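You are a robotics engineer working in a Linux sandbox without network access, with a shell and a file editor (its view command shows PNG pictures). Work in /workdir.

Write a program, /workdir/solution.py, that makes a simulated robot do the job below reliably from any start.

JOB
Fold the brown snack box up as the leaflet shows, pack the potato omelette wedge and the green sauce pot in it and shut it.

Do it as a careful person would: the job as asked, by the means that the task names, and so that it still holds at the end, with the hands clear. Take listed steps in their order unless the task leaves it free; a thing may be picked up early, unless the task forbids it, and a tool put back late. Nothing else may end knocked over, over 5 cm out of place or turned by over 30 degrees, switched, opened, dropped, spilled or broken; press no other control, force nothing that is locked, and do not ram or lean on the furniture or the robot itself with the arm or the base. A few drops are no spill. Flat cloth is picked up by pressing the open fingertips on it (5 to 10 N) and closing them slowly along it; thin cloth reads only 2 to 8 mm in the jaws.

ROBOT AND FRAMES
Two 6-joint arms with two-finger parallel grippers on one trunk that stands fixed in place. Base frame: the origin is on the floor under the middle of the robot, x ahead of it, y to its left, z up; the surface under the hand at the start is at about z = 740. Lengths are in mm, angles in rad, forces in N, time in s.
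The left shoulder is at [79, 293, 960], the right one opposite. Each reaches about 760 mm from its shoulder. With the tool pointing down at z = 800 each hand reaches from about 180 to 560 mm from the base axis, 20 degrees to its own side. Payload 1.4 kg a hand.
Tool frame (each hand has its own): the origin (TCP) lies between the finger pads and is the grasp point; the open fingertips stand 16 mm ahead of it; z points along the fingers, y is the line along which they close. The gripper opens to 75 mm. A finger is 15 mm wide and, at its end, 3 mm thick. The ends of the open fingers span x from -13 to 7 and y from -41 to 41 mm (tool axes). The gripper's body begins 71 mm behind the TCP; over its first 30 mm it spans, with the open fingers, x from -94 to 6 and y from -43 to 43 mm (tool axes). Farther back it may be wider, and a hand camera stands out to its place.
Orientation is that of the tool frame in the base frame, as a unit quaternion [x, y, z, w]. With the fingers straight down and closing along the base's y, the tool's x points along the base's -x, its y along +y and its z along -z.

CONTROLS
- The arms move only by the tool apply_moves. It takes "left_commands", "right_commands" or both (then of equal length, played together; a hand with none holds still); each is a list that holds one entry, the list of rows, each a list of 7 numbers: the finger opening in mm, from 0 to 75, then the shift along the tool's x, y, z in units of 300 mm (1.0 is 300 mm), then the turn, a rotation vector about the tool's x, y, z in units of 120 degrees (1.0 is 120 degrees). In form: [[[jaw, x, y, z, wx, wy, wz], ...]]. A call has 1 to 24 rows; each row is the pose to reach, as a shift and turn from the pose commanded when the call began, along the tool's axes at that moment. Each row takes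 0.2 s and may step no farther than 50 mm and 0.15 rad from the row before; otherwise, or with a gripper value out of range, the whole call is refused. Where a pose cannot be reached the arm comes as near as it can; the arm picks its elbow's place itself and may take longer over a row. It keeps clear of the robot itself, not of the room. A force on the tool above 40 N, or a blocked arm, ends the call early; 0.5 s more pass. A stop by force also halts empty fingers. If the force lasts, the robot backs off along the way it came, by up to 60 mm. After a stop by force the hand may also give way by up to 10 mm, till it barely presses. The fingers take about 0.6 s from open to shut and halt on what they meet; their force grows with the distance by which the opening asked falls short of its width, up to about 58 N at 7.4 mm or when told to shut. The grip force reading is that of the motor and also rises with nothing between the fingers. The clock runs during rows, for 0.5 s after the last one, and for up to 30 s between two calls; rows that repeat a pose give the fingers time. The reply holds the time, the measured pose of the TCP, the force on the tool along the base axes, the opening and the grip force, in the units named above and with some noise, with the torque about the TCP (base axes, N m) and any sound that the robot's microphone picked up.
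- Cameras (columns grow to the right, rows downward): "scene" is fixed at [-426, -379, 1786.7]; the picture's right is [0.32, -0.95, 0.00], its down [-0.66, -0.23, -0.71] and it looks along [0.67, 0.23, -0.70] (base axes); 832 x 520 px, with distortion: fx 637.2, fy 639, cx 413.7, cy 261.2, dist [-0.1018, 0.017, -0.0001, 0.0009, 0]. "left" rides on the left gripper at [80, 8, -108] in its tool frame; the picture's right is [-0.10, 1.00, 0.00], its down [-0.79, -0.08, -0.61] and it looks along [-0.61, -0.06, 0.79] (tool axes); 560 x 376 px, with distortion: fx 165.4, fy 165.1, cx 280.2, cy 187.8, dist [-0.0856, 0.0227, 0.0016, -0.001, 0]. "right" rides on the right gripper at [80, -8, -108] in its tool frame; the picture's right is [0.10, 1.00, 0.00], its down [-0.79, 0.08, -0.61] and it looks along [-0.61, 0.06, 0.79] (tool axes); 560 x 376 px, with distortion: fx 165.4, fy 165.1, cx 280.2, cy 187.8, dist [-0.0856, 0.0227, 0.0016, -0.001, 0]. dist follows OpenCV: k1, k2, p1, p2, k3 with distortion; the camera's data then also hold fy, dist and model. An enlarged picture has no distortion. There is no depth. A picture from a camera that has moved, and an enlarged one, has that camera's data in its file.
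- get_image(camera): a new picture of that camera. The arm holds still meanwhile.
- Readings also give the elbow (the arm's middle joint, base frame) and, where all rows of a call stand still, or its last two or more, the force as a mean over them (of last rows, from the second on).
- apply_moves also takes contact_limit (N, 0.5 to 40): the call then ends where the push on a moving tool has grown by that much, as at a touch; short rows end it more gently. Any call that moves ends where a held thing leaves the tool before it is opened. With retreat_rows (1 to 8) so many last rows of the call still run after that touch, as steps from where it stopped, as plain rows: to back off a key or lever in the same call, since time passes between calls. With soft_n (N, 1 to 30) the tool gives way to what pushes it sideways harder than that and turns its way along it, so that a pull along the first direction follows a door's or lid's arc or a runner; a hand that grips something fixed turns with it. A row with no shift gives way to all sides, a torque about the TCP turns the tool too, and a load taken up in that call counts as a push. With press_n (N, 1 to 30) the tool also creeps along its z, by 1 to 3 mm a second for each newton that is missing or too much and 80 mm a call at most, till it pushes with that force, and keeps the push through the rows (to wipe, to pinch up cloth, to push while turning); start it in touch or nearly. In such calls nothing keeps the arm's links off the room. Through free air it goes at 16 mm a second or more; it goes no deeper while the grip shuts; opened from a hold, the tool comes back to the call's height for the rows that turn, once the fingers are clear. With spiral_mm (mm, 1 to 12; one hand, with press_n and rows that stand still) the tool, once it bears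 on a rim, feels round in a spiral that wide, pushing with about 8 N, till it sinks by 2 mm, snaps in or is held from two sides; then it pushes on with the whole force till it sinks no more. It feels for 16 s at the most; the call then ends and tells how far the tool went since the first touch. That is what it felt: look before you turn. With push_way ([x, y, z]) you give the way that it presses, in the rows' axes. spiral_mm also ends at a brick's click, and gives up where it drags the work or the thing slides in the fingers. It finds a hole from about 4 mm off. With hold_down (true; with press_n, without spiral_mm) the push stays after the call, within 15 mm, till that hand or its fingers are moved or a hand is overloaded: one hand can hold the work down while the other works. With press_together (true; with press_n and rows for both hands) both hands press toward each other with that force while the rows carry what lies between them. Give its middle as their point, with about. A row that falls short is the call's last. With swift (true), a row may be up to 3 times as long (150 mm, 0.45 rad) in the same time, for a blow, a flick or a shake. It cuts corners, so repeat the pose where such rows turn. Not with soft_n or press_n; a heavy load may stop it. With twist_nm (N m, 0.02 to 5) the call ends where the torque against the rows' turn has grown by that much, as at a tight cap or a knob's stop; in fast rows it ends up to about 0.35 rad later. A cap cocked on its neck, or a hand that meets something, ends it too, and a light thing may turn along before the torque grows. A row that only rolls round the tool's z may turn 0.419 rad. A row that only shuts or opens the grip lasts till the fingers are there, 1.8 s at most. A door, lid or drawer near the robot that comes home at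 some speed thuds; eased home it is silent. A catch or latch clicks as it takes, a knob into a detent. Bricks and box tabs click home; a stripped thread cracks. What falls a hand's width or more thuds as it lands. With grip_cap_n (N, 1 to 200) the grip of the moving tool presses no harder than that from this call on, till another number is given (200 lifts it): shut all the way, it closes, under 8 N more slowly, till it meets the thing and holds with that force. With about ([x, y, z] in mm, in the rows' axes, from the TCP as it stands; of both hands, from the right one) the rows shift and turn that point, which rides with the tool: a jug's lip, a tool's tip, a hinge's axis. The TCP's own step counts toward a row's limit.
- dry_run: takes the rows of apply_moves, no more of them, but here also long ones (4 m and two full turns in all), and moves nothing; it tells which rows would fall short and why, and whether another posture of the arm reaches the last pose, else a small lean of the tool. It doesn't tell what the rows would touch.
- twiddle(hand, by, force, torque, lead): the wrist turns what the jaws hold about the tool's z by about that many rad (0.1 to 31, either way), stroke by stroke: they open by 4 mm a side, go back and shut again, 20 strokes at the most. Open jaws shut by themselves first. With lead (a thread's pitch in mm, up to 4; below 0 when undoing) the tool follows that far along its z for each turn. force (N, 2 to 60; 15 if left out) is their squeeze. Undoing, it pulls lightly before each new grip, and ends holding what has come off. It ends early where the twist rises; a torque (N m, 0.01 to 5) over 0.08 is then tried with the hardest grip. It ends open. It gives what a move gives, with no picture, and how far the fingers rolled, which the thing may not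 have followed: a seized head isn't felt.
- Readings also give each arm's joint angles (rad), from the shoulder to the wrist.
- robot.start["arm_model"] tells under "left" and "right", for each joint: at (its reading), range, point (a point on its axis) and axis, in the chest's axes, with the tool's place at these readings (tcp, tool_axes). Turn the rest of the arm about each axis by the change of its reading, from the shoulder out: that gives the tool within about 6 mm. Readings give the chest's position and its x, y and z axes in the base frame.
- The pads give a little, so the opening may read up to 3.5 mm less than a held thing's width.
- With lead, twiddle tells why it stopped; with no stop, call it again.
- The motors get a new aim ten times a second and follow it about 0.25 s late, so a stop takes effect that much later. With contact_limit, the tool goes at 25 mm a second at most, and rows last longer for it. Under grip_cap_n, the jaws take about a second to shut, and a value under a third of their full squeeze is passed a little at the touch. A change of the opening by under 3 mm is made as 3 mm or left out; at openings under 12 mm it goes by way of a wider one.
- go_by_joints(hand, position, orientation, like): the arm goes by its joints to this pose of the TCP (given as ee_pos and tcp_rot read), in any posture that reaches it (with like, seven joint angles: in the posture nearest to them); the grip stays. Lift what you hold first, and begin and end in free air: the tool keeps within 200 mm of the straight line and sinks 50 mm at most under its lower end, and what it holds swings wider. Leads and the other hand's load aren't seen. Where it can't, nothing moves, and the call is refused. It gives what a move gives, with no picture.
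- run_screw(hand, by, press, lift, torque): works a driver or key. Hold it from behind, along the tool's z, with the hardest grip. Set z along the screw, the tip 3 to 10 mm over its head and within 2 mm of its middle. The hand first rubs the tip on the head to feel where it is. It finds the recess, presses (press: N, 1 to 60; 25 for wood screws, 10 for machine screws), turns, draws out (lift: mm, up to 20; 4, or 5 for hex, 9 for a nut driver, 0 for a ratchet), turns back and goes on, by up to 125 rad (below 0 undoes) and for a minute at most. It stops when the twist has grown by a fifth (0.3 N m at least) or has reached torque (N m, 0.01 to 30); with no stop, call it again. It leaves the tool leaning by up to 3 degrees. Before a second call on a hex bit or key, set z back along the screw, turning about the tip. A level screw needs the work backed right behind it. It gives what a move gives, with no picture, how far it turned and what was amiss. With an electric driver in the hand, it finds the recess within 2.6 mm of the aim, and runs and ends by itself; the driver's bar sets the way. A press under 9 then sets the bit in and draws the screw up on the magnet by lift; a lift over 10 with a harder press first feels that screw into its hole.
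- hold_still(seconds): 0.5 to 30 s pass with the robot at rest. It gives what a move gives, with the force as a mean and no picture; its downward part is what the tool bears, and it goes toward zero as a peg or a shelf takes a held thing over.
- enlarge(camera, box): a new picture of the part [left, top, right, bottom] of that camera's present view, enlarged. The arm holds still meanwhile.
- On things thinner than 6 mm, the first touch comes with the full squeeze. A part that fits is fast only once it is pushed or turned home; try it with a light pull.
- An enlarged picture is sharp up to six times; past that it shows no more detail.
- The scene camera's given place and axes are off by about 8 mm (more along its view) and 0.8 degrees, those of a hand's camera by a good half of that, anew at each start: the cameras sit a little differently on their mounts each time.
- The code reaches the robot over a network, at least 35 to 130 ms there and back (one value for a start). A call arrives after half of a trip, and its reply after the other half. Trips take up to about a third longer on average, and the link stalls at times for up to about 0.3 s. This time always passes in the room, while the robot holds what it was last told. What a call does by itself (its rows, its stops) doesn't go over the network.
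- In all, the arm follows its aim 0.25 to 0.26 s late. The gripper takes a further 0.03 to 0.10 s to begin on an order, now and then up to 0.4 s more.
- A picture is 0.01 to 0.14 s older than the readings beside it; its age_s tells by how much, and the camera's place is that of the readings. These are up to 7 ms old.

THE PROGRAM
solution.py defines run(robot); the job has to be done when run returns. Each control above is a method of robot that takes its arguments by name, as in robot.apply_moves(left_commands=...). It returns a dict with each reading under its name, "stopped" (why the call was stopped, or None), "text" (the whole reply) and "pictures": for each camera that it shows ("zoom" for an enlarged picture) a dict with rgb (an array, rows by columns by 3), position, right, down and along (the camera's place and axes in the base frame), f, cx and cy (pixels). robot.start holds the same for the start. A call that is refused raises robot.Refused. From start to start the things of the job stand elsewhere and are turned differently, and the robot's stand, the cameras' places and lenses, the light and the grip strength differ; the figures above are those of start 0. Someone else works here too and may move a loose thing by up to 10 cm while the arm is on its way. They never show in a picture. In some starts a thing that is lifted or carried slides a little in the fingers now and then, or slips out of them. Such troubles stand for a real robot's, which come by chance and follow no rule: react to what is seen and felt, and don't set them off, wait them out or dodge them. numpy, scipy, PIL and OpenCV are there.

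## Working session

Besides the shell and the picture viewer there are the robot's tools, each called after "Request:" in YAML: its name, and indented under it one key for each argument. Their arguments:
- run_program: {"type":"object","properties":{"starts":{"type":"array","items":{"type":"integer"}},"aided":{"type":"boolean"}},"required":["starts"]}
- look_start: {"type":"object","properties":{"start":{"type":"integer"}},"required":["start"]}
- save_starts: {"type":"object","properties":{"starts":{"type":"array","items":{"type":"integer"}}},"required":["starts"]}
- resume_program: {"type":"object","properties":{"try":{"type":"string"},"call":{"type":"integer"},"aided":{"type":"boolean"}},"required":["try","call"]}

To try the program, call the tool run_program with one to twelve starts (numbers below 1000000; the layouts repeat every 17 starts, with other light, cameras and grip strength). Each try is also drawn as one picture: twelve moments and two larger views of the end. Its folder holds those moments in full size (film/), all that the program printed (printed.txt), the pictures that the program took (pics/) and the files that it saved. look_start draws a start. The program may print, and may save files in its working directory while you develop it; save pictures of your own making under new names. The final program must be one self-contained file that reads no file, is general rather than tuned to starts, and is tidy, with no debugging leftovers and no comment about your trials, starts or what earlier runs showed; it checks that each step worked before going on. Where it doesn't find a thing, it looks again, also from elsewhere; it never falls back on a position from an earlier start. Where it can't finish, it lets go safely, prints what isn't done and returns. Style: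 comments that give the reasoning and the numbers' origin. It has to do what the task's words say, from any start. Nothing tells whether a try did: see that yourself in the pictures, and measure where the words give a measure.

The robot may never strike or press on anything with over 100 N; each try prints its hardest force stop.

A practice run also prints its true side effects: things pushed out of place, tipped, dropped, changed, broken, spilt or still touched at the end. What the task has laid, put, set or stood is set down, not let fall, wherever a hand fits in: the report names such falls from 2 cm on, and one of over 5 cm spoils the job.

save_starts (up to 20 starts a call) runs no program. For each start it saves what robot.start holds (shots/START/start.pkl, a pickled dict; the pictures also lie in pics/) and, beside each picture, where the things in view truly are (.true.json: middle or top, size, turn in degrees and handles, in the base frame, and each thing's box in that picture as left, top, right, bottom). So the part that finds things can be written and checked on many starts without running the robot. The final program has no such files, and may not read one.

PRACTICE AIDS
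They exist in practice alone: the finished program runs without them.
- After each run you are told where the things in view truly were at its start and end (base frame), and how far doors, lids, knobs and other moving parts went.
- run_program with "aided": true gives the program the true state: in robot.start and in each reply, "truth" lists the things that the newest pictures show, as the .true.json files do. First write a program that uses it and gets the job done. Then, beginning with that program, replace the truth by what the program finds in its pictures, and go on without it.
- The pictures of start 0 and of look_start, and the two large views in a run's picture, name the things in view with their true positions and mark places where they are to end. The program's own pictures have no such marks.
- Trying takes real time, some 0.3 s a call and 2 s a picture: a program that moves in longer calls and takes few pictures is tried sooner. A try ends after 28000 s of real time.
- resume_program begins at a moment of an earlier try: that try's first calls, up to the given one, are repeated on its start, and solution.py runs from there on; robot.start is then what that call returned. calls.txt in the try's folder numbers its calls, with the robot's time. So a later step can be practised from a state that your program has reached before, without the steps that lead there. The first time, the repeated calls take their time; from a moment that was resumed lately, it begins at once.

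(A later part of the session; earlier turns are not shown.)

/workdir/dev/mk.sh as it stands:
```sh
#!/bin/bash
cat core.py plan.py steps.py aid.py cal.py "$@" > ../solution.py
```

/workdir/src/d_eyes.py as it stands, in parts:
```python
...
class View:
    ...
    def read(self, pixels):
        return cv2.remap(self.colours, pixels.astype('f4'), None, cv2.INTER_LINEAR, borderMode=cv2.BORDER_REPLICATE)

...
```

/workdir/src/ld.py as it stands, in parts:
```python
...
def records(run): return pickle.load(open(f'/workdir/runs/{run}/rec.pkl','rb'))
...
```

```bash
cd /workdir/src; sed -n '200,349p' e_strokes.py; cat x_aid.py; cat gr.py vt.py v.py ld.py; cat ../lg
```

```text
def front_strokes(angles, x):
    """The last step is the grip on the front wall, beside which the other hand needs room."""
    options = [(x, roll, sideways) for roll in (0, 180) for sideways in (0, 12, -12, 23, -23, 33, -33)]
    entries, paths = zip(*(front_path(angles, *option) for option in options))
    T = [np.array([path[k][0] for path in paths]) for k in range(0, len(paths[0]), 4)]
    _, jaws, _, states = zip(*paths[0][::4])
    grip = T[-1].copy()
    grip[:, 1, 3] = 59.5
    return Strokes([np.array(entries)[:, 0], *T, grip], [jaws[0], *jaws, 6], [angles, *states, states[-1]], FRONT_WALL,
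                   [abs(sideways) / 8 for *_, sideways in options], options)


def ridge_presses(angles, x):
    """The flat end of the shut fingers on the front wall's ridge, sloping so that it cannot slip off outward."""
    tilts = [(inward, sideways, roll) for inward in (12, 19, 26) for sideways in range(-30, 31, 10) for roll in (90, -90)]
    T = pose([x, 58, 67], np.array([turn(x=a) @ turn(y=b) @ pointing(roll) for a, b, roll in tilts]))
    state = {**angles, 'front': 90, 'top': 54, 'inner': 126}
    return Strokes([shift(T, 40 * UP), T], 0, [state] * 2, FRONT_WALL + ('wall+', 'wall-'),
                   [abs(a - 19) / 2 + abs(b) / 10 for a, b, _ in tilts])


def flap_lifts(angles):
    """The standing flap is the handle by which the lid comes off the table."""
    leans = [0, 15, -15, 30, -30] * 2
    grips = pose([0, -271, CARD / 2], np.array([axes(Y_WAY, X_WAY * (1 if k < 5 else -1)) @ turn(y=a) for k, a in enumerate(leans)]))
    states = [{**angles, 'back': max(b, angles['back']), 'lid': b / 2 or angles['lid'], 'flap': angles['flap'] - .7 * b}
              for b in (0, 0, 6, 12, 18)]
    T = [panel_frames(state)['flap'] @ grips for state in states]
    return Strokes([shift(T[0], 60 * UP)] + T[1:], 30, states, ('flap', 'lid'), np.abs(leans) / 10)


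def lid_pose(angles, R, along):
    """Shut fingertips on the lid's outside, that far from its crease; while it is low, under its far end."""
    frame = panel_frames(angles)['lid']
    point, out = apply(frame, [0, -124 - along, 0]), -frame[:3, 2]
    if slope(angles) < 60:
        point, out = apply(frame, [0, -241, 0]) - 18 * UP, -Y_WAY
    return *to_touch(above(point, R, 3), 0, 'lid', angles, out), out


def lid_raises(angles):
    """Shut fingertips push the lid up from behind until it is steep enough to be taken by its side."""
    stages = [(0, 0)] * 2 + [(16, 8), (30, 11), (48, 13), (60, 12)]
    states = [{**angles, 'back': back, 'lid': lid} if back + lid > slope(angles) else angles for back, lid in stages]
    T, up_finger, _ = zip(*(lid_pose(state, ANY, 85) for state in states))
    return Strokes([shift(T[0], [0, -45, 20]), *T[1:]], 0, states, ('flap', 'lid'), np.mean(up_finger, 0) + .03 * lean(ANY))


def lid_grips(angles):
    """The fingers take the lid by a side edge, low down, and lead it until the back wall stands and the lid leans away."""
    sides, slants = np.array(list(itertools.product((1, -1), (24, 30, 38, 46)))).T
    grips = np.array([pose([58 * side, -152, CARD / 2], axes([-side * sind(slant), cosd(slant), 0], -side * X_WAY))
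                      for side, slant in zip(sides, slants)])
    states = [{**angles, 'back': back, 'lid': lid}
              for back, lid in np.linspace((angles['back'], angles['lid']), list(OPEN.values()), 5)]
    T, out = [panel_frames(state)['lid'] @ grips for state in states], np.outer(36 * sides, X_WAY)
    return Strokes([shift(T[0], out), *T, shift(T[-1], out)], 30, [angles, *states, states[-1]], ('lid',), .05 * slants)


def lid_presses(angles):
    """Shut fingertips press the lid down, 90 from its crease, until it is 2 degrees past level."""
    states = [angles] + [{**angles, 'lid': lid} for lid in np.linspace(angles['lid'], 182 - angles['back'], 4)]
    T, up_finger, _ = zip(*(lid_pose(state, ANY, 90) for state in states))
    return Strokes([shift(T[0], 45 * UP), *T[1:]], 0, states, ('lid', 'flap', 'back', 'wall+', 'wall-'),
                   .4 * np.mean(up_finger, 0) + .1 * lean(ANY))


def front_stops(*states):
    """Shut fingertips stand before the front wall, so that the box cannot slide away from a push on its lid."""
    R = ANY[ANY[:, 1, 2] < 0]
    T = np.concatenate([to_touch(pose([x, 66, 50], R), 0, 'front', states[0], Y_WAY)[0] for x in (0, -20, 20)])
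    return Strokes([shift(T, [0, 25, 25])] + [T] * len(states), 0, [states[0], *states], FRONT_WALL,
                   abs(T[:, 0, 3]) / 8 + 8 * (T[:, 1, 2] + 1))


def corner_pose(angles, x, on_lid, on_flap, side, sideways):
    """One fingertip on the lid and one on the flap, that far from their crease.

    Gives the pose, the opening, and the direction from the rear fingertip to the front one.
    """
    frames = panel_frames(angles)
    rear, front = apply(frames['lid'], [x, on_lid - 241, 0]), apply(frames['flap'], [x, -on_flap - 241, 0])
    across = unit(front - rear)
    return pose((rear + front) / 2, axes(np.cross(across, X_WAY), side * X_WAY) @ turn(y=sideways)), norm(front - rear), across


def corner_leads(angles):
    """Fingers astride the flap's crease lead it forward until the back wall stands and the lid slopes by 33 degrees."""
    states = [{**angles, 'back': min(total - angles['lid'], 91), 'lid': max(total - 91, angles['lid']), 'flap': 120}
              for total in np.linspace(slope(angles), 124, 6)]
    options = [(x, *spots, side, sideways) for x in (0, -20, 20) for spots in ((26, 30), (23, 32))
               for side in (1, -1) for sideways in (0, 15, -15, 30, -30)]
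    T = np.array([[corner_pose(state, *option)[0] for option in options] for state in states])
    return Strokes([T[0] @ pose(-55 * UP), *T, T[-1] @ pose(-55 * UP)], 29, [angles, *states, states[-1]], ('lid', 'flap'),
                   [abs(x) / 8 + (26 - on_lid) + abs(sideways) / 10 for x, on_lid, _, _, sideways in options])


def corner_path(angles, *option):
    """Squeeze the flap's crease to 130 degrees and lead it down until its edge is 20 mm below the front wall's top."""
    states = [{**angles, 'lid': lid, 'flap': 130} for lid in np.linspace(angles['lid'], 166 - angles['back'], 7)]
    T, jaws, across = zip(*(corner_pose(state, *option) for state in states))
    astride = shift(T[0], (25 - jaws[0] / 2) * across[0])
    # The front fingertip lets the flap swing forward and does not sink meanwhile, since the wall is just below it.
    free = shift(T[-1], (jaws[0] - 50) / 2 * across[-1] + [0, 16, 4])
    tucked = {**states[-1], 'flap': angles['flap']}
    return ([astride @ pose(-50 * UP), astride, *T, free, free @ pose(-45 * UP)], [62, 62, *jaws, 50, 50],
            [angles, angles, *states, tucked, tucked])


def corner_pinches(angles):
    """With the rear fingertip farther from the crease the hand leans less at the end, but its grip is less even."""
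    options = [(x, *spots, side, sideways) for x in (0, -25, 25) for spots in ((26, 26), (29, 25), (32, 24))
               for side in (1, -1) for sideways in (0, 15, -15, 30, -30)]
    paths = [corner_path(angles, *option) for option in options]
    return Strokes(np.swapaxes([path[0] for path in paths], 0, 1), paths[0][1], paths[0][2], ('lid', 'flap') + FRONT_WALL,
                   [abs(x) / 12 + abs(on_lid - 29) / 2 + abs(sideways) / 10 for x, on_lid, _, _, sideways in options], options)


def grasps(name):
    """Hand poses in a thing's frame, with the fingertips 4 mm above its underside; and the cost of each.

    Between its converging sides the wedge would be squeezed out like a pip. So one pad lies on a side and
    the other on the opposite corner: both then push along one line.
    """
    lines = [(np.zeros(3), roll, 0) for roll in range(0, 360, 15)]
    if name == 'wedge':
        lines = [(FOOTPRINT[name][corner] + turn(z=19 * side + skew) @ [0, 23 * side, 0], 19 * side + skew + roll, abs(skew))
                 for corner, side in ((1, 1), (-1, -1)) for roll in (0, 180) for skew in (0, 7, -7)]
    poses, costs = [], []
    for middle, roll, cost in lines:
        # The pads' middle, 3 mm off the tool's axis, crosses that line just under the top: leaning fingers reach well past it.
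        R = level([roll], (0, 15, 28, 36, 44, 50))
        spot = middle + (HEIGHT[name] - 3) * UP + 3 * R[:, :, 0]
        poses.append(pose(spot - R[:, :, 2] * ((spot[:, 2] - 4 - lowest(R)) / R[:, 2, 2])[:, None], R))
        costs.append(cost + .05 * lean(R))
    return np.concatenate(poses), np.concatenate(costs)


def rakes(name, place, way, angles):
    """Shut fingertips dip 7 mm behind a thing and draw it along; with the camera to one side they lean and reach farthest."""
    line = place[:3, 3] - np.outer(np.arange(60), unit(way))
    depth = footprint_distance(name, place, line)
    edge, leans = np.argmax(depth > 0), np.array([25, 36, 46, 52, 57, 61] * 2)
    R = np.array([turn(z=math.degrees(math.atan2(-way[1], -way[0]))) @ turn(y=-a) @ pointing(90 if k < 6 else -90) for k, a in enumerate(leans)])
    T = above(line[edge] - np.outer(7 * np.tan(np.radians(leans)) + 3, unit(way)), R, HEIGHT[name] - 7)
    # A side that is met at a slant lets the thing slip away sideways.
    slant = 1 - (depth[edge + 5] - depth[edge]) / 5
    return Strokes([shift(T, 50 * UP), T, shift(T, way), shift(T, way + 50 * UP)], 0, [angles] * 4, cost=.1 * leans + 40 * slant)

# ---- dev hook
import pickle,sys,time,traceback,base64,os
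np.set_printoptions(precision=1,suppress=True,linewidth=200)
SHORT={'right ear':'ear-','left ear':'ear+','right side wall':'wall-','left side wall':'wall+','front wall':'front','wall top':'top','inner wall':'inner','back wall':'back','lid':'lid','lid flap':'flap'}
LOG=open('log.txt','w'); REC=[]; CFG=globals().get('CFG',{})
def log(*a): print(*a,file=LOG,flush=True)
def fa(A): return ' '.join(f'{n}={A[n]:.0f}' for n in CREASES if n in A and abs(A[n])>.6)
class Spy:
    def __init__(s,r): s.r=r; s.start=r.start; s.Refused=r.Refused; s.n=0; s.T={}; s.A={}; s.t=0; s.see(r.start)
    def see(s,o):
        s.t=o.get('time',s.t); T={t['name'].replace('brown snack box ','').replace('brown snack ',''):t for t in o.get('truth',[])}; s.T.update(T)
        s.A.update({SHORT[n]:t['now'] for n,t in T.items() if n in SHORT and 'now' in t}); s.last=o
    def __getattr__(s,k):
        def f(**kw):
            s.n+=1; o=getattr(s.r,k)(**kw); s.see(o); h=[l for l in o['text'].split('\n') if 'heard' in l]
            if o.get('stopped') or h: log('   !',s.n,o.get('stopped'),*h)
            if 'out of reach' in o['text']: log('   !',s.n,*[l for l in o['text'].split('\n') if 'out of reach' in l])
            return o
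        return f
    told={}
    def news(s):
        d={n:a for n,a in s.A.items() if abs(a-s.told.get(n,0))>.9}; s.told={**s.told,**d}; return ' '.join(f'{n}={a:.0f}' for n,a in d.items())
    def tbox(s):
        b=s.T.get('box'); return f"[{b['centre'][0]:.0f} {b['centre'][1]:.0f} {(b['yaw']+360)%360-180:.0f} t{b.get('tilt',0):.0f}]" if b else ''
def pack_view(v):
    d=dict(v.__dict__); d['arm']=v.arm.name; d.pop('colours'); return d
def pack_arm(a): return dict(a.__dict__,view=None)
_Job=Job
class Job(_Job):
    def snap(s,arm):
        v=super().snap(arm); v.png=cv2.imencode('.png',s.robot.last['pictures'][arm.name]['rgb'])[1]; v.n=s.robot.n; return v
    def go_together(s,paths,**k):
        super().go_together(paths,**k); f=sys._getframe(1)
        while f.f_code.co_name in('go','move'): f=f.f_back
        if f.f_code.co_name!='travel' and s.box is not None:
            for a in paths: log(f'    {s.robot.n} {f.f_code.co_name}',a.name[0],s.tips_in_box(a).round(),'err',((a.tips()-a.aim)[:3,3]@s.box[:3,:3]).round(),f'jaw {a.opening:.0f} |',s.robot.news(),s.robot.tbox())
    ranges=None
    def measure(s,views,ranges):
        s.ranges=ranges; s.before=s.state(),s.spread.copy(); r=super().measure(views,ranges); s.ranges=None; return r
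    def follow(s,views,*a):
        x,P=s.before if s.ranges is not None else(s.state(),s.spread.copy()); r=super().follow(views,*a); A=s.robot.A
        REC.append(dict(n=s.robot.n,step=s.title,ranges=s.ranges,args=a,x=x,P=P,views=[pack_view(v) for v in views],A=dict(A),T=pickle.loads(pickle.dumps(s.robot.T)),after=s.state(),card=[a.card for a in s.arms],things=dict(s.things),r=r))
        bad={n:f'{s.angles[n]:.0f}/{A[n]:.0f}' for n in A if abs(s.angles[n]-A[n])>4}
        log(f'  {s.robot.n} see',list(s.ranges or[]),len(views),'%d/%d'%tuple(r),flat(s.box),s.robot.tbox(),bad or'',''if A else fa(s.angles))
        if CFG.get('angles'): s.angles={**s.angles,**A}
        return r
    def find_thing(s,name,views,*a):
        r=super().find_thing(name,views,*a); t=[t for n,t in s.robot.T.items() if name in n.split()]
        REC.append(dict(n=s.robot.n,thing=name,args=a,x=s.state(),views=[pack_view(v) for v in views] if len(views)<3 else[],T=t,card=[a.card for a in s.arms],r=r))
        log(f'  {s.robot.n} {name} {r:.2f}',flat(s.things[name]) if name in s.things else None,*[(np.round(q['centre']),round(q['yaw'])) for q in t]); return r
    title='prepare'
    def next_step(s):
        r=super().next_step(); s.title=r and ' '.join([r[0].__name__,*r[1:]]); log(f'== {s.robot.n} t{s.robot.t:.0f}',s.title,'|',fa(s.angles),'| true',fa(s.robot.A)); s.steps.append(s.title)
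        d={k:v for k,v in s.__dict__.items() if k not in('robot','overview','arms')}; d['arms']=[pack_arm(a) for a in s.arms]; d['overview']=[pack_view(v) for v in s.overview]
        pickle.dump(d,open(f'state{s.robot.n}.pkl','wb'))
        if s.title and s.title.startswith(CFG.get('stop','#')): return None
        return r
    def arrange(s,*d):
        t=time.process_time(); p=super().arrange(*d); log(f'  plan {p.arm.name} room {p.room:.0f} cpu {time.process_time()-t:.0f}',*[f'z{P[1,:3,2]}x{P[1,:3,0]}' for P in p.paths]); return p
    def recover(s): log('  RECOVER'); s.steps.append('!'); super().recover()
def unpack_view(d,arms):
    v=View.__new__(View); v.__dict__.update(d); v.arm=arms[d['arm']=='right']; v.colours=colours_of(cv2.imdecode(d['png'],1)); return v
def finish(job):
    job.work()
    for _ in range(3):
        with contextlib.suppress(Setback):
            job.hands_off()
            break
    print('Not done: ' + ', '.join(job.not_done()) if job.not_done() else 'Done.')
def run(robot):
    r=Spy(robot)
    if 'state' in CFG:
        if not isinstance(CFG['state'],str): CFG['state']=min(['/workdir/runs/%s/state%d.pkl'%x for x in CFG['state']],key=lambda p:sum(norm(a['q']-np.array(robot.start[a['name']+'_joint angles'])[JOINTS]) for a in pickle.load(open(p,'rb'))['arms']))
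        d=pickle.load(open(CFG['state'],'rb')); job=Job.__new__(Job); arms=[Arm.__new__(Arm) for _ in HANDS]
        for a,x in zip(arms,d['arms']): a.__dict__.update(x)
        job.__dict__.update({**dict(variety=0,missed=[],walls=['wall+','wall-'],prepared=True,set_back=False,unsure={},tries=collections.Counter()),**d},robot=r,arms=arms,overview=[unpack_view(v,arms) for v in d['overview']]); [setattr(v.arm,'view',v) for v in job.overview]; r.n=int(CFG['state'].split('state')[-1][:-4]); r.A=dict(job.angles) if r.T else{}
    else: job=Job(r)
    job.steps=[]
    try: finish(job)
    except Exception: log(traceback.format_exc()); print(traceback.format_exc()[-500:])
    finally:
        pickle.dump(([pack_arm(a) for a in job.arms],REC),open('rec.pkl','wb'))
        print(f't{r.t:.0f} n{r.n}',','.join(str(t).replace('fold_ear','').replace('fold','F').replace('lift','L').replace(' ','') for t in job.steps))
exec(open('/workdir/src/ld.py').read())
import re
for run in sys.argv[1:]:
  armd,R=records(run); L=open(f'/workdir/runs/{run}/log.txt').read(); R=[r for r in R if r.get('thing')=='wedge' and r['views']]
  for r in R:
    m=re.search(rf"{r['n']} wedge [\d.]+ \[(.*?)\].*\n.*take_up.*\n.*take_up.*err (\[.*?\]) jaw 53.*\n.*take_up.*jaw (\d+)",L)
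    if not m: continue
    j,V=replay(armd,r); v=V[0]; T=v.camera(); W=on_table(*map(float,m[1].split())); P=inv(W)@v.tips() if hasattr(v,'tips') else None
    D=inv(W)@T; ax=D[:3,:3]@np.array([[-.1*v.arm.side,1,0],[-.79,-.08*v.arm.side,-.61],[-.61,-.06*v.arm.side,.79]])
    print(run[-2:],r['n'],v.arm.name[0],'z',ax[:,2].round(2),'x',ax[:,0].round(1),'ybear',round(math.degrees(math.atan2(ax[1,1],ax[0,1]))),'lean',round(math.degrees(math.acos(-ax[2,2]))),'err',m[2],'jaw',m[3])
# python vt.py run n... : pictures of thing records, zoomed on the thing
exec(open('/workdir/src/ld.py').read())
ims=[]
for spec in sys.argv[1:]:
  run,*ns=spec.split(','); armd,R=records(run)
  for n in ns:
    for r in R:
      if r['n']==int(n) and 'thing' in r and r['views']:
        j,V=replay(armd,r); v=V[0]; im=cv2.resize(v.rgb[...,::-1],None,fx=3,fy=3,interpolation=cv2.INTER_CUBIC)
        c=(v.pixels(apply(inv(v.camera()),np.array([r['args'][0]],float)))[0]*3).astype(int); x0=int(np.clip(c[0]-260,0,1680-520)); y0=int(np.clip(c[1]-170,0,1128-400))
        o=im[y0:y0+400,x0:x0+520].copy(); cv2.putText(o,f'{run[-2:]}:{n} {r["r"]:.2f}',(4,20),0,.7,(0,255,255),2); ims.append(o)
while len(ims)%3: ims.append(ims[0]*0)
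cv2.imwrite('/workdir/v.png',np.vstack([np.hstack(ims[i:i+3]) for i in range(0,len(ims),3)]))
# python v.py run n [n...] : overlay of the fitted model (blue all, red silhouette) on the pictures of those records
exec(open('/workdir/src/ld.py').read())
armd,R=records(sys.argv[1]); ims=[]
for n in sys.argv[2:]:
  for r in R:
    if r['n']==int(n) and 'after' in r:
        j,V=replay(armd,r); j.set_state(r['after'].copy())
        for v in V[:3]:
            im=draw(j,v,None,3); P=v.pixels(apply(inv(v.camera())@j.box,np.concatenate(panel_corners(j.angles))))*3
            lo=np.clip(P.min(0)-40,0,None).astype(int); hi=(P.max(0)+40).astype(int); im=im[lo[1]:hi[1],lo[0]:hi[0]]
            k=min(640/im.shape[1],480/im.shape[0]); im=cv2.resize(im,None,fx=k,fy=k,interpolation=cv2.INTER_AREA); o=np.zeros((480,640,3),'u1'); o[:im.shape[0],:im.shape[1]]=im[:480,:640]; cv2.putText(o,n,(4,20),0,.7,(0,255,255),2); ims.append(o)
while len(ims)%2: ims.append(ims[0]*0)
cv2.imwrite('/workdir/v.png',np.vstack([np.hstack(ims[i:i+2]) for i in range(0,len(ims),2)]))
# offline access to a run's states and records
import sys,pickle,time,glob
for f in ('a_geo','b_arm','c_room','d_eyes','e_strokes','f_hands','g_job'): exec(compile(open(f'/workdir/src/{f}.py').read(),f+'.py','exec'))
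np.set_printoptions(precision=2,suppress=True,linewidth=200)
def mkarms(ds):
    arms=[Arm.__new__(Arm) for _ in HANDS]
    for a,x in zip(arms,ds): a.__dict__.update(x)
    return arms
def unpack_view(d,arms):
    v=View.__new__(View); v.__dict__.update(d); v.arm=arms[d['arm']=='right']; v.rgb=cv2.imdecode(d['png'],1); v.colours=colours_of(v.rgb); return v
def state(run,n):
    d=pickle.load(open(f'/workdir/runs/{run}/state{n}.pkl','rb')); j=Job.__new__(Job); arms=mkarms(d['arms'])
    j.__dict__.update(d,arms=arms,overview=[unpack_view(v,arms) for v in d['overview']]); [setattr(v.arm,'view',v) for v in j.overview]; return j
def records(run): return pickle.load(open(f'/workdir/runs/{run}/rec.pkl','rb'))
def replay(armd,r):
    j=Job.__new__(Job); j.arms=mkarms(armd); j.things=dict(r.get('things',{})); j.set_state(r['x'].copy())
    if 'P' in r: j.spread=r['P'].copy()
    for a,c in zip(j.arms,r['card']): a.card=c
    return j,[unpack_view(v,j.arms) for v in r['views']]
def draw(j,v,angles=None,scale=2):
    im=cv2.resize(np.clip(v.rgb*1.0,0,255).astype('u1')[...,::-1],None,fx=scale,fy=scale,interpolation=cv2.INTER_CUBIC); A=angles or j.angles
    P=apply(inv(v.camera())@j.box,folded(panel_frames(A),EDGE_PANEL,np.c_[EDGES[:,2:4],np.full(len(EDGES),.8)]))
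    for p in v.pixels(P[P[:,2]>15]): cv2.circle(im,tuple(np.rint((p+.5)*scale).astype(int).tolist()),1,(255,0,0),-1)
    for p in silhouette(v,j.box,A)[2]: cv2.circle(im,tuple(np.rint((p+.5)*scale).astype(int).tolist()),1,(0,0,255),-1)
    return im
#!/bin/bash
# lg run from to : compact log lines with call numbers in range
awk -v a=$2 -v b=$3 '{for(i=1;i<=2;i++) if($i ~ /^[0-9]+$/){n=$i;break}} n>=a && n<=b' /workdir/runs/$1/log.txt | sed 's/  */ /g; s/\. / /g; s/\.]/]/g; s/\[ /[/g; s/ t0]/]/; s/ | true.*//' | cut -c1-${4:-170}
```

```bash
cd /workdir; ./lg 067_start77 385 470 190; ls runs/067_start77 | head -50; cat runs/067_start77/printed.txt
```

```text
 385 set_down l [-38 -23 26] err [-2 2 -3] jaw 52 | [290 3 -8]
 386 set_down l [-39 -22 7] err [-2 2 -2] jaw 52 | [290 3 -8]
 387 release_load l [-39 -22 6] err [-3 2 -3] jaw 62 | [289 3 -8]
 388 release_load l [-36 -24 109] err [1 0 0] jaw 62 | [289 3 -8]
 390 see [] 1 109/134 [293.8 2.3 -8.8] [289 3 -8] {'top': '88/83'} 
 390 pot 0.81 [256.3 -2.2 0 ] (array([252., 1., 754]), -132)
== 390 t937 pack wedge | wall+=91 wall-=90 ear+=89 ear-=90 front=93 top=88 inner=92 back=92 lid=-30 flap=101
 393 wedge 0.81 [601.5 4 -132 ] (array([604., 15., 752]), -131)
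 395 rake l [261 66 65] err [0 1 -3] jaw 0 | [289 3 -8]
 396 wedge 0.82 [546.8 35.8 -132 ] (array([548., 47., 752]), -132)
 RECOVER
 397 let_go l [261 66 66] err [0 1 -2] jaw 0 | [289 3 -8]
 398 let_go l [261 66 66] err [0 1 -2] jaw 16 | [289 3 -8]
 399 withdraw l [260 66 143] err [-0 1 -4] jaw 16 | [289 3 -8]
 415 see [] 6 937/1109 [293.6 1.2 -8.6] [289 3 -8] {'top': '88/83'} 
 415 wedge 0.59 [544 36 -132] (array([548., 47., 752]), -132)
== 415 t979 pack wedge | wall+=92 wall-=90 ear+=89 ear-=90 front=93 top=88 inner=92 back=93 lid=-31 flap=101
 417 wedge 0.88 [547 36 -132] (array([548., 47., 752]), -132)
 418 take_up l [246 61 43] err [-1 -1 2] jaw 75 | [289 3 -8]
 419 wedge 0.87 [545.5 36 -132 ] (array([548., 47., 752]), -132)
 420 take_up l [245 62 8] err [-0 0 1] jaw 75 | [289 3 -8]
 421 take_up l [244 61 7] err [-1 -1 -0] jaw 53 | [289 3 -8]
 422 take_up l [243 62 6] err [-2 -0 -1] jaw 38 | [289 3 -8]
 423 take_up l [241 63 16] err [-4 1 -7] jaw 38 | [289 3 -8]
 424 take_up l [242 65 100] err [-2 3 -7] jaw 38 | [289 3 -8]
 427 see [] 1 129/182 [293.2 0.9 -8.7] [289 3 -8] {'top': '88/83', 'inner': '92/96'} 
 428 set_down l [27 4 24] err [-5 3 -5] jaw 38 | [289 3 -8]
 429 set_down l [27 3 7] err [-4 2 -1] jaw 38 | [289 3 -8]
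 430 release_load l [29 2 8] err [-2 1 -0] jaw 48 | [289 3 -8]
 431 release_load l [31 1 108] err [0 -0 -0] jaw 48 | [289 3 -8]
 433 see [] 1 122/146 [294.4 2.9 -9.2] [289 3 -8] {'top': '88/83'} 
 433 wedge 0.80 [325.9 -6.1 105 ] (array([325., -11., 754]), 105)
== 433 t1018 lower_lid | wall+=92 wall-=90 ear+=88 ear-=90 front=93 top=88 inner=92 back=93 lid=-31 flap=101
 436 see [] 1 104/140 [293.6 1.9 -9.3] [289 3 -8] {'top': '88/83'} 
 437 grip_wall r [-22 59 35] err [-2 -0 -2] jaw 6 | [289 5 -9]
 438 tow r [101 13 36] err [-0 -2 -1] jaw 6 | [391 -61 -20]
 439 let_go r [-22 59 36] err [0 -2 -1] jaw 6 | [391 -61 -20]
 440 let_go r [-22 59 36] err [-0 -1 -1] jaw 30 | top=82 inner=97 [391 -61 -20]
 441 withdraw r [-51 46 107] err [-1 -4 -4] jaw 30 | [391 -61 -20]
 442 see [] 1 184/238 [395.6 -63.7 -21.5] [391 -61 -20] {'top': '88/82', 'inner': '92/97'} 
 plan left room 28 cpu 2 z[-0 -0.7 -0.7]x[-0.9 -0.3 0.4] z[0.5 0.7 -0.5]x[-0.9 0.4 -0.3]
 445 see [] 1 180/203 [395.3 -64.9 -20.7] [391 -61 -20] {'top': '88/82', 'inner': '92/97'} 
 446 lower_lid l [-2 65 46] err [-2 1 -4] jaw 0 | [391 -62 -20]
 448 see [] 1 142/224 [395.5 -65 -20.1] [391 -62 -20] {'top': '88/82', 'inner': '92/97'} 
 449 lower_lid r [-3 -97 150] err [-3 -2 -5] jaw 30 | lid=-26 flap=133 [392 -63 -19]
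 451 lower_lid r [-7 -12 131] err [-7 -16 -5] jaw 29 | lid=25 flap=140 [392 -63 -19]
 452 lower_lid r [-28 12 182] err [-1 -1 -0] jaw 29 | flap=104 [384 -60 -26]
 453 lower_lid l [-1 105 67] err [-1 1 -3] jaw 0 | [384 -60 -26]
 458 see ['back', 'lid', 'flap'] 2 358/441 [390 -63.2 -25.8] [384 -60 -26] {'top': '88/82', 'inner': '92/97'} 
== 458 t1077 tuck_flap | wall+=92 wall-=90 ear+=88 ear-=90 front=93 top=88 inner=92 back=90 lid=26 flap=105
 plan left room 48 cpu 0 z[0.5 0.1 -0.9]x[-0.9 0.1 -0.5]
 461 see [] 1 191/247 [389 -62.3 -26 ] [384 -60 -26] {'top': '88/82', 'inner': '92/97'} 
 462 tuck_flap l [0 -10 144] err [0 0 1] jaw 25 | lid=24 flap=133 [387 -55 -27]
 463 tuck_flap l [1 34 77] err [1 1 1] jaw 24 | lid=74 flap=141 [387 -53 -27]
 464 tuck_flap l [1 40 85] err [1 1 -4] jaw 50 | flap=108 [387 -53 -27]
 465 tuck_flap l [-22 68 116] err [0 2 -2] jaw 50 | flap=103 [387 -53 -27]
 470 see ['back', 'lid'] 2 285/402 [391.2 -57.5 -26.8] [387 -53 -27] {'top': '88/82', 'inner': '92/97'} 
 470 see ['back', 'lid'] 2 301/420 [392.3 -54.7 -26.7] [387 -53 -27] {'top': '88/82', 'inner': '92/97'} 
== 470 t1109 press_lid | wall+=92 wall-=90 ear+=89 ear-=90 front=92 top=88 inner=92 back=90 lid=75 flap=105
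 plan right room 23 cpu 0 z[0 0 -1]x[-1 0 0]
calls.txt
film
film.png
log.txt
pics
printed.txt
rec.pkl
solution.py
state0.pkl
state113.pkl
state150.pkl
state170.pkl
state182.pkl
state200.pkl
state222.pkl
state243.pkl
state291.pkl
state302.pkl
state324.pkl
state371.pkl
state390.pkl
state415.pkl
state433.pkl
state458.pkl
state470.pkl
state483.pkl
state495.pkl
state499.pkl
state61.pkl
state82.pkl
state94.pkl
pack wedge: the wedge had to be drawn nearer first
Done.
t1168 n499 prepare,Lwall+,Lwall+,Fwall+,Linner,Lwall-,Lwall-,Fwall-,ear+,ear-,F_front,Lflap,Fflap,raise_lid,packpot,packwedge,!,packwedge,lower_lid,tuck_flap,press_lid,press_lid,None,None
```

```bash
cd /workdir/src; sed -n '1,60p' e_strokes.py; cat dry.py; cat mk.sh
```

```text
# ------------------------------------------------------------------ strokes, all in the box frame

FRONT_WALL = 'front', 'top', 'inner', 'ear+', 'ear-'  # the layers of the finished front wall
OPEN = {'back': 91, 'lid': -30}  # the box stands, and the lid leans away so far that its flap is clear of the opening
X_WAY, Y_WAY = np.eye(3)[:2]


def pointing(roll):
    """Fingers straight down, with the camera's side toward that bearing."""
    return axes(-UP, [cosd(roll), sind(roll), 0])


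def level(rolls, leans):
    """Orientations that lean only about the closing direction, so that both fingertips stay at one height."""
    return np.array([pointing(roll) @ turn(y=lean) for roll in rolls for lean in {*leans, *np.negative(leans)}])


def leaning(*leans):
    return np.array([turn(lean * sind(way), -lean * cosd(way)) @ pointing(roll) for lean in leans
                     for way in range(0, 360 if lean else 1, 30) for roll in range(0, 360, 30)])


# Leaning by more than about 46 degrees puts the gripper's body on the table.
ANY = leaning(0, 12, 24, 36, 46)
LEVEL = level(range(0, 360, 15), (0, 15, 28, 40))


def lean(T):
    return np.degrees(np.arccos(np.clip(-T[..., 2, 2], -1, 1)))


def lowest(R):
    """How far the shut fingertips' lowest corner lies under their middle."""
    return 5.5 * abs(R[..., 2, 0]) + 1.5 * abs(R[..., 2, 1])


def above(point, R, floor):
    """Poses at a point, raised where needed so that the fingertips stay above that height."""
    T = pose(point, R)
    T[..., 2, 3] = np.maximum(T[..., 2, 3], floor + lowest(R))
    return T


def finger_edges(T, jaw):
    """Points on the long edges of both fingers, 31 on each, 2 mm apart from the tip back."""
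    z = np.arange(0, 62, 2.0)
    thick, far, near = np.interp(z, [0, 30, 72], [2, 7, 23]), -np.interp(z, [0, 45, 62], [5, 45, 65]), 6 + 0 * z
    return apply(T, np.concatenate([np.c_[x, side * (jaw / 2 + y), -z] for side in (1, -1)
                                    for x, y in ((near, thick), (far, .6 * thick), (near, 0 * z), (far, 0 * z))]))


def to_touch(T, jaw, name, angles, way):
    """Slide poses along a way till the fingers just touch the panel's outside; and how far up the finger."""
    frame = panel_frames(angles)[name]
    X, local = apply(inv(frame), finger_edges(T, jaw)), way @ frame[:3, :3]
    slide = -X[..., 2] / local[2]
    spot = X[..., :2] + slide[..., None] * local[:2]
    slide[~((spot > OUTLINES[name].min(0) - 1) & (spot < OUTLINES[name].max(0) + 1)).all(-1)] = -99
    far = slide.max(-1)
# offline: the whole job on a kinematic stand-in, with every step assumed to work
import sys,time,pickle,traceback
for f in ('a_geo','b_arm','c_room','d_eyes','e_strokes','f_hands','g_job'): exec(compile(open(f+'.py').read(),f+'.py','exec'))
from scipy.spatial.transform import Rotation
np.set_printoptions(precision=1,suppress=True,linewidth=200)
LAY=pickle.load(open('lay40.pkl','rb')); VERB=int(__import__('os').environ.get('V',0))
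class Fake:
    def __init__(s,k):
        s.start=pickle.load(open(f'../shots/{k}/start.pkl','rb')); s.o=dict(s.start,text=''); s.a={h:Arm(h,s.start) for h in HANDS}; s.n=0; s.t=0; s.pics=0
    def apply_moves(s,**kw):
        s.n+=1; s.o=dict(s.o,stopped=None,text='heard click click'); s.t+=.6+.2*len(kw.get('left_commands',kw.get('right_commands'))[0])
        for h in HANDS:
            if h+'_commands' in kw:
                r=kw[h+'_commands'][0][-1]; a=s.g.arms[h=='right']; T=a.nominal(a.q_aim)[0]@inv(TIP)
                s.o[h+'_ee_pos']=T[:3,3].tolist(); s.o[h+'_tcp_rot']=Rotation.from_matrix(T[:3,:3]).as_quat().tolist()
                if 'grip_cap_n' in kw: s.w={8:52,4:45 if 'take_up' in [f.name for f in traceback.extract_stack()] else 6,25:6,15:2,30:2}.get(kw['grip_cap_n'],0),h
                s.o[h+'_opening']=max(r[0],s.w[0] if s.w[1]==h else 0); s.o[h+'_joint angles']=np.insert(a.q_aim,2,0).tolist()
        return s.o
    w=0,''
    class Refused(Exception): pass
    def go_by_joints(s,**k): return s.o
    def hold_still(s,seconds): s.t+=seconds; return s.o
class Stuck(Exception): pass
class Dry(Job):
    def snap(s,arm): s.robot.pics+=1; return arm.view.moved(arm.aim)
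    def follow(s,*a): return 1,1
    def measure(s,views,ranges):
        s.mm(views,ranges); return 1,1
    def mm(s,views,ranges):
        K=sum(s.telling(v,list(ranges)) for v in views)+np.eye(len(ranges))/64
        if VERB or np.diag(np.linalg.inv(K)).max()>9: print('  view',list(ranges),len(views),np.sqrt(np.diag(np.linalg.inv(K))).round(2).tolist())
    def prepare(s):
        for arm in sorted(s.arms,key=lambda arm:-arm.side*arm.aim[1,3]): s.travel(arm,s.raised(arm,arm.q[0]),75); s.go_home(arm)
        s.__dict__.update(pickle.loads(pickle.dumps(LAY[s.k]))); s.log=[]; s.prepared=True; t=time.time(); s.choose_first_wall(); s.log.append(f'({time.time()-t:.0f}s)')
        for a in s.arms: a.view=View(s.robot.start['pictures'][a.name],Arm(a.name,s.robot.start),a); a.view.arm=a
    def recover(s):
        if not s.log[-1].startswith('rake'): raise Stuck('setback')
        s.set_back=False
    def rake(s,name): s.log.append('rake'+name[0]); super().rake(name)
    def find_thing(s,name,v,mid,*a): s.things[name]=shift(s.things[name],2*(mid-s.things[name][:3,3])*(sys._getframe(1).f_code.co_name=='rake')); return 1
    def tow(s,*a): super().tow(*a); s.log.append('t')
    def drag(s,goal): super().drag(goal); s.log.append('D'+str(flat(s.box).round().astype(int).tolist()).replace(' ',''))
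    def park(s,name,b): super().park(name,b); s.log.append(f'P{name[0]}'+str(flat(s.things[name])[:2].round().astype(int).tolist()).replace(' ',''))
    def arrange(s,*d):
        t=time.time(); p=super().arrange(*d); f=sys._getframe(1); s.log.append(f"{f.f_code.co_name.replace('fold_','')}{f.f_locals.get('name','')[-2:]}:{p.arm.name[0].upper()}{p.room:.0f}"+(f'({time.time()-t:.0f}s)' if time.time()-t>6 else '')); return p
    def take_up(s,arm,name,grip,h): s.log.append(f'{name}:{arm.name[0].upper()}{lean(grip):.0f}'); super().take_up(arm,name,grip,h)
def agreement(v,e,grid): return np.where(grid[...,0]*(1 if abs(G.edge[0][1])>.3 else 0)+grid[...,1]>(940 if abs(G.edge[0][1])>.3 else 330),1,-1).astype('f4')
if __name__=='__main__':
  for k in sys.argv[1:]:
    t=time.time(); r=Fake(int(k)); G=r.g=Dry(r); G.k=int(k)
    try: G.work(); end=G.not_done() or 'OK'
    except Stuck as e: end='STUCK '+str(e)
    except Exception: end='ERR '+repr(sys.exc_info()[1])[:80]+str([(f.name,f.lineno) for f in traceback.extract_tb(sys.exc_info()[2])[-2:]])
    print(k,end,flat(LAY[G.k]['box']).round(),'calls',r.n,'pics',r.pics,'sim',round(r.t),'cpu',round(time.time()-t),'\n   ',*G.log,flush=True)
#!/bin/bash
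# ./mk.sh            -> final program;  ./mk.sh "{'angles':1}" [extra.py] -> with dev hook
cd /workdir/src; cat a_geo.py b_arm.py c_room.py d_eyes.py e_strokes.py f_hands.py g_job.py > ../solution.py
if [ -n "$1" ]; then echo "CFG=$1" >> ../solution.py; cat x_aid.py $2 >> ../solution.py; fi
python -c "compile(open('../solution.py').read(),'s','exec')"
```

```bash
cd /workdir/src; python vt.py 067_start77,393,396,417,419,433; python gr.py 067_start77 067_start68 067_start72 067_start81 063_start5{1,3,4,5,6,7,8} 063_start6{1,3,7} 2>&1 | tail -30; sed -n '393,396p;418,425p' ../runs/067_start77/calls.txt | cut -c1-260; ls ../runs/067_start77/film
```

```text
77 419 l z [-0.52  0.25 -0.81] x [ 0.7 -0.4 -0.6] ybear -116 lean 36 err [-1. -1. -0.] jaw 38
68 372 r z [-0.75  0.16 -0.64] x [ 0.6 -0.1 -0.8] ybear -102 lean 50 err [-2.  0. -2.] jaw 45
68 434 l z [-0.7   0.31 -0.64] x [ 0.6 -0.3 -0.8] ybear -114 lean 50 err [-3.  3. -1.] jaw 45
68 465 l z [-0.7   0.3  -0.65] x [ 0.6 -0.3 -0.8] ybear -113 lean 50 err [-1. -0. -1.] jaw 44
72 436 l z [-0.24  0.09 -0.96] x [ 0.9 -0.3 -0.3] ybear -109 lean 15 err [-2.  1. -0.] jaw 44
81 118 l z [ 0.25  0.08 -0.96] x [0.9 0.3 0.3] ybear -71 lean 15 err [-2. -2. -4.] jaw 44
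51 421 l z [-0.69  0.34 -0.64] x [ 0.6 -0.3 -0.8] ybear -116 lean 50 err [-1. -2. -1.] jaw 0
53 415 l z [-0.61  0.31 -0.72] x [ 0.7 -0.3 -0.7] ybear -116 lean 44 err [-3.  1. -0.] jaw 0
53 440 l z [-0.61  0.31 -0.73] x [ 0.7 -0.3 -0.7] ybear -116 lean 44 err [-1. -0. -3.] jaw 44
54 352 l z [-0.44  0.15 -0.88] x [ 0.8 -0.3 -0.5] ybear -109 lean 28 err [-3.  1. -3.] jaw 45
56 339 r z [-0.68  0.34 -0.65] x [ 0.6 -0.3 -0.8] ybear -116 lean 50 err [1. 1. 3.] jaw 44
57 376 l z [ 0.66  0.22 -0.72] x [-0.7 -0.2 -0.7] ybear 109 lean 44 err [3. 1. 4.] jaw 44
58 369 l z [ 0.65  0.23 -0.72] x [-0.7 -0.2 -0.7] ybear 109 lean 44 err [-1.  0. -2.] jaw 44
61 352 l z [ 0.62 -0.3  -0.72] x [-0.7  0.3 -0.7] ybear 64 lean 44 err [-1.  1. -2.] jaw 45
63 375 l z [-0.56  0.15 -0.81] x [ 0.8 -0.2 -0.6] ybear -106 lean 36 err [-3.  2. -1.] jaw 44
63 391 l z [-0.44  0.15 -0.88] x [ 0.8 -0.3 -0.5] ybear -109 lean 28 err [-1. -1. -2.] jaw 45
67 63 l z [ 0.24  0.08 -0.97] x [-0.9 -0.3 -0.3] ybear 109 lean 15 err [-1.  0. -1.] jaw 45
67 368 l z [ 0.44  0.17 -0.88] x [-0.8 -0.3 -0.5] ybear 112 lean 28 err [-0.  1. -1.] jaw 44
393 944.3 s get_image
394 947.8 s apply_moves
395 951.0 s apply_moves
396 951.1 s get_image
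418 986.6 s apply_moves
419 986.7 s get_image
420 988.4 s apply_moves
421 989.4 s apply_moves
422 993.1 s apply_moves
423 995.3 s apply_moves
424 997.5 s apply_moves
425 1001.3 s apply_moves
00_0s.png
01_41s.png
02_81s.png
03_127s.png
04_183s.png
05_263s.png
06_368s.png
07_518s.png
08_725s.png
09_864s.png
10_1013s.png
11_1168s.png
```

View /workdir/v.png

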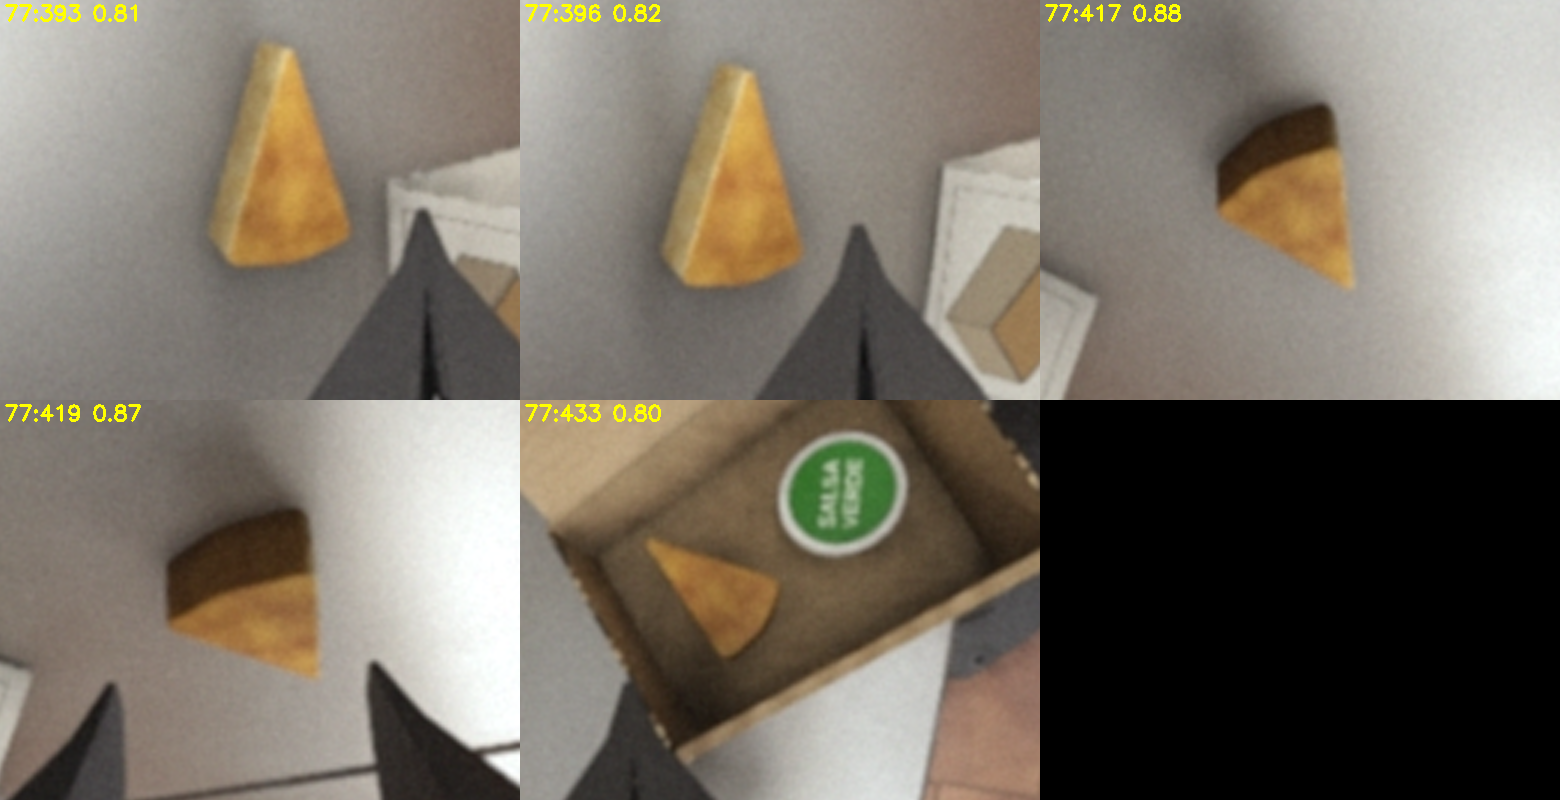

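```bash
cd /workdir/src; cat > t.py <<'E'
exec(open('/workdir/src/ld.py').read())
armd,R=records('067_start77')
for r in R:
    if r.get('thing')=='wedge' and r['n']>380: print(r['n'],r['T'])
E
python t.py | cut -c1-420; cat ../runs/067_start77/calls.txt | head -3; ls ../runs/067_start77/pics | head -3
```

```text
393 [{'name': 'potato omelette wedge', 'centre': [604.0, 15.0, 752.0], 'size': [75.0, 49.0, 24.0], 'yaw': -131.0, 'tilt': 0, 'foot_top_z': [740.0, 764.0]}]
396 [{'name': 'potato omelette wedge', 'centre': [548.0, 47.0, 752.0], 'size': [75.0, 49.0, 24.0], 'yaw': -132.0, 'tilt': 0, 'foot_top_z': [740.0, 764.0]}]
415 [{'name': 'potato omelette wedge', 'centre': [548.0, 47.0, 752.0], 'size': [75.0, 49.0, 24.0], 'yaw': -132.0, 'tilt': 0, 'foot_top_z': [740.0, 764.0]}]
417 [{'name': 'potato omelette wedge', 'centre': [548.0, 47.0, 752.0], 'size': [75.0, 49.0, 24.0], 'yaw': -132.0, 'tilt': 0, 'foot_top_z': [740.0, 764.0]}]
419 [{'name': 'potato omelette wedge', 'centre': [548.0, 47.0, 752.0], 'size': [75.0, 49.0, 24.0], 'yaw': -132.0, 'tilt': 0, 'foot_top_z': [740.0, 764.0]}]
433 [{'name': 'potato omelette wedge', 'centre': [325.0, -11.0, 754.0], 'size': [75.0, 49.0, 24.0], 'yaw': 105.0, 'tilt': 0, 'foot_top_z': [742.0, 766.0]}]
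1 0.8 s go_by_joints
2 3.1 s apply_moves
3 5.3 s apply_moves
000_left.json
000_left.png
000_right.json
```

```bash
cd /workdir; cp -r src src_bak14; printf 'def run(robot):\n    robot.hold_still(seconds=0.5)\n' > solution.py
```

```text
(no output)
```

Request:
resume_program:
  try: "067_start77"
  call: 415
  aided: true

```text
start 77: the program ran to its end; ended at 980 s after 1 calls; force stops 0; side effects: none; picture: runs/068_start77/film.png
truly, at the start (base frame, mm): brown snack box middle [354.0, -129.0, 741.0], turned 170.0 degrees; potato omelette wedge middle [604.0, 15.0, 752.0], turned -131.0 degrees; brown snack box inside top [354.0, -130.0, 742.0], turned 170.0 degrees; green sauce pot middle [493.0, 136.0, 752.0], turned -4.0 degrees; brown snack box back wall middle [339.0, -221.0, 741.0], turned to -0.0 degrees (shut 90.0, open 0.0); brown snack box left side wall middle [465.0, -148.0, 741.0], turned to -0.0 degrees (shut 90.0, open 0.0); brown snack box right side wall middle [244.0, -110.0, 741.0], turned to -0.0 degrees (shut 90.0, open 0.0); brown snack box lid middle [324.0, -309.0, 741.0], turned to -0.0 degrees (shut 90.0, open 0.0); brown snack box front wall middle [370.0, -37.0, 741.0], turned to -0.0 degrees (shut 90.0, open 0.0); brown snack box left ear middle [479.0, -60.0, 741.0], turned to -0.0 degrees (shut 90.0, open 0.0); brown snack box wall top middle [376.0, -4.0, 741.0], turned to -0.0 degrees (shut 90.0, open 0.0); leaflet middle [588.0, -264.0, 873.0], turned -125.0 degrees; brown snack box right ear middle [259.0, -23.0, 741.0], turned to -0.0 degrees (shut 90.0, open 0.0); brown snack box inner wall middle [381.0, 28.0, 741.0], turned to -0.0 degrees (shut 90.0, open 0.0); brown snack box lid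 flap middle [310.0, -393.0, 741.0], turned to 0.0 degrees (shut 90.0, open 0.0)
truly, at the end (base frame, mm): brown snack box middle [289.0, 3.0, 741.0], turned 172.0 degrees; potato omelette wedge middle [548.0, 47.0, 752.0], turned -132.0 degrees; brown snack box inside top [289.0, 2.0, 742.0], turned 172.0 degrees; green sauce pot middle [252.0, 1.0, 754.0], turned -132.0 degrees; brown snack box lid flap middle [276.0, -85.0, 915.0], turned to 99.9 degrees (shut 90.0, open 0.0); brown snack box lid middle [277.0, -83.0, 855.0], turned to -28.4 degrees (shut 90.0, open 0.0); brown snack box wall top middle [297.0, 63.0, 803.0], turned to 83.2 degrees (shut 90.0, open 0.0); leaflet middle [588.0, -264.0, 873.0], turned -125.0 degrees; brown snack box front wall middle [298.0, 65.0, 772.0], turned to 89.6 degrees (shut 90.0, open 0.0); brown snack box right ear middle [246.0, 70.0, 772.0], turned to 89.7 degrees (shut 90.0, open 0.0); brown snack box inner wall middle [297.0, 60.0, 773.0], turned to 96.1 degrees (shut 90.0, open 0.0); brown snack box back wall middle [280.0, -57.0, 772.0], turned to 91.1 degrees (shut 90.0, open 0.0); brown snack box left ear middle [349.0, 56.0, 772.0], turned to 89.6 degrees (shut 90.0, open 0.0); brown snack box right side wall middle [209.0, 15.0, 772.0], turned to 89.7 degrees (shut 90.0, open 0.0); brown snack box left side wall middle [369.0, -8.0, 772.0], turned to 89.7 degrees (shut 90.0, open 0.0)
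truly, parts that move: brown snack box back wall turns from 90 (shut) to 0 (open) degrees: -0 at the start, -0.4 to 91.5 on the way, 91.1 at the end; brown snack box left side wall turns from 90 (shut) to 0 (open) degrees: -0 at the start, -0 to 155.6 on the way, 89.7 at the end; brown snack box right side wall turns from 90 (shut) to 0 (open) degrees: -0 at the start, -0 to 153.7 on the way, 89.7 at the end; brown snack box lid turns from 90 (shut) to 0 (open) degrees: -0 at the start, -28.5 to 10.8 on the way, -28.4 at the end; brown snack box front wall turns from 90 (shut) to 0 (open) degrees: -0 at the start, -0.1 to 90.4 on the way, 89.6 at the end; brown snack box left ear turns from 90 (shut) to 0 (open) degrees: -0 at the start, -37.5 to 155.8 on the way, 89.6 at the end; brown snack box wall top turns from 90 (shut) to 0 (open) degrees: -0 at the start, -0 to 88 on the way, 83.2 at the end; brown snack box right ear turns from 90 (shut) to 0 (open) degrees: -0 at the start, -28.4 to 163.7 on the way, 89.7 at the end
```

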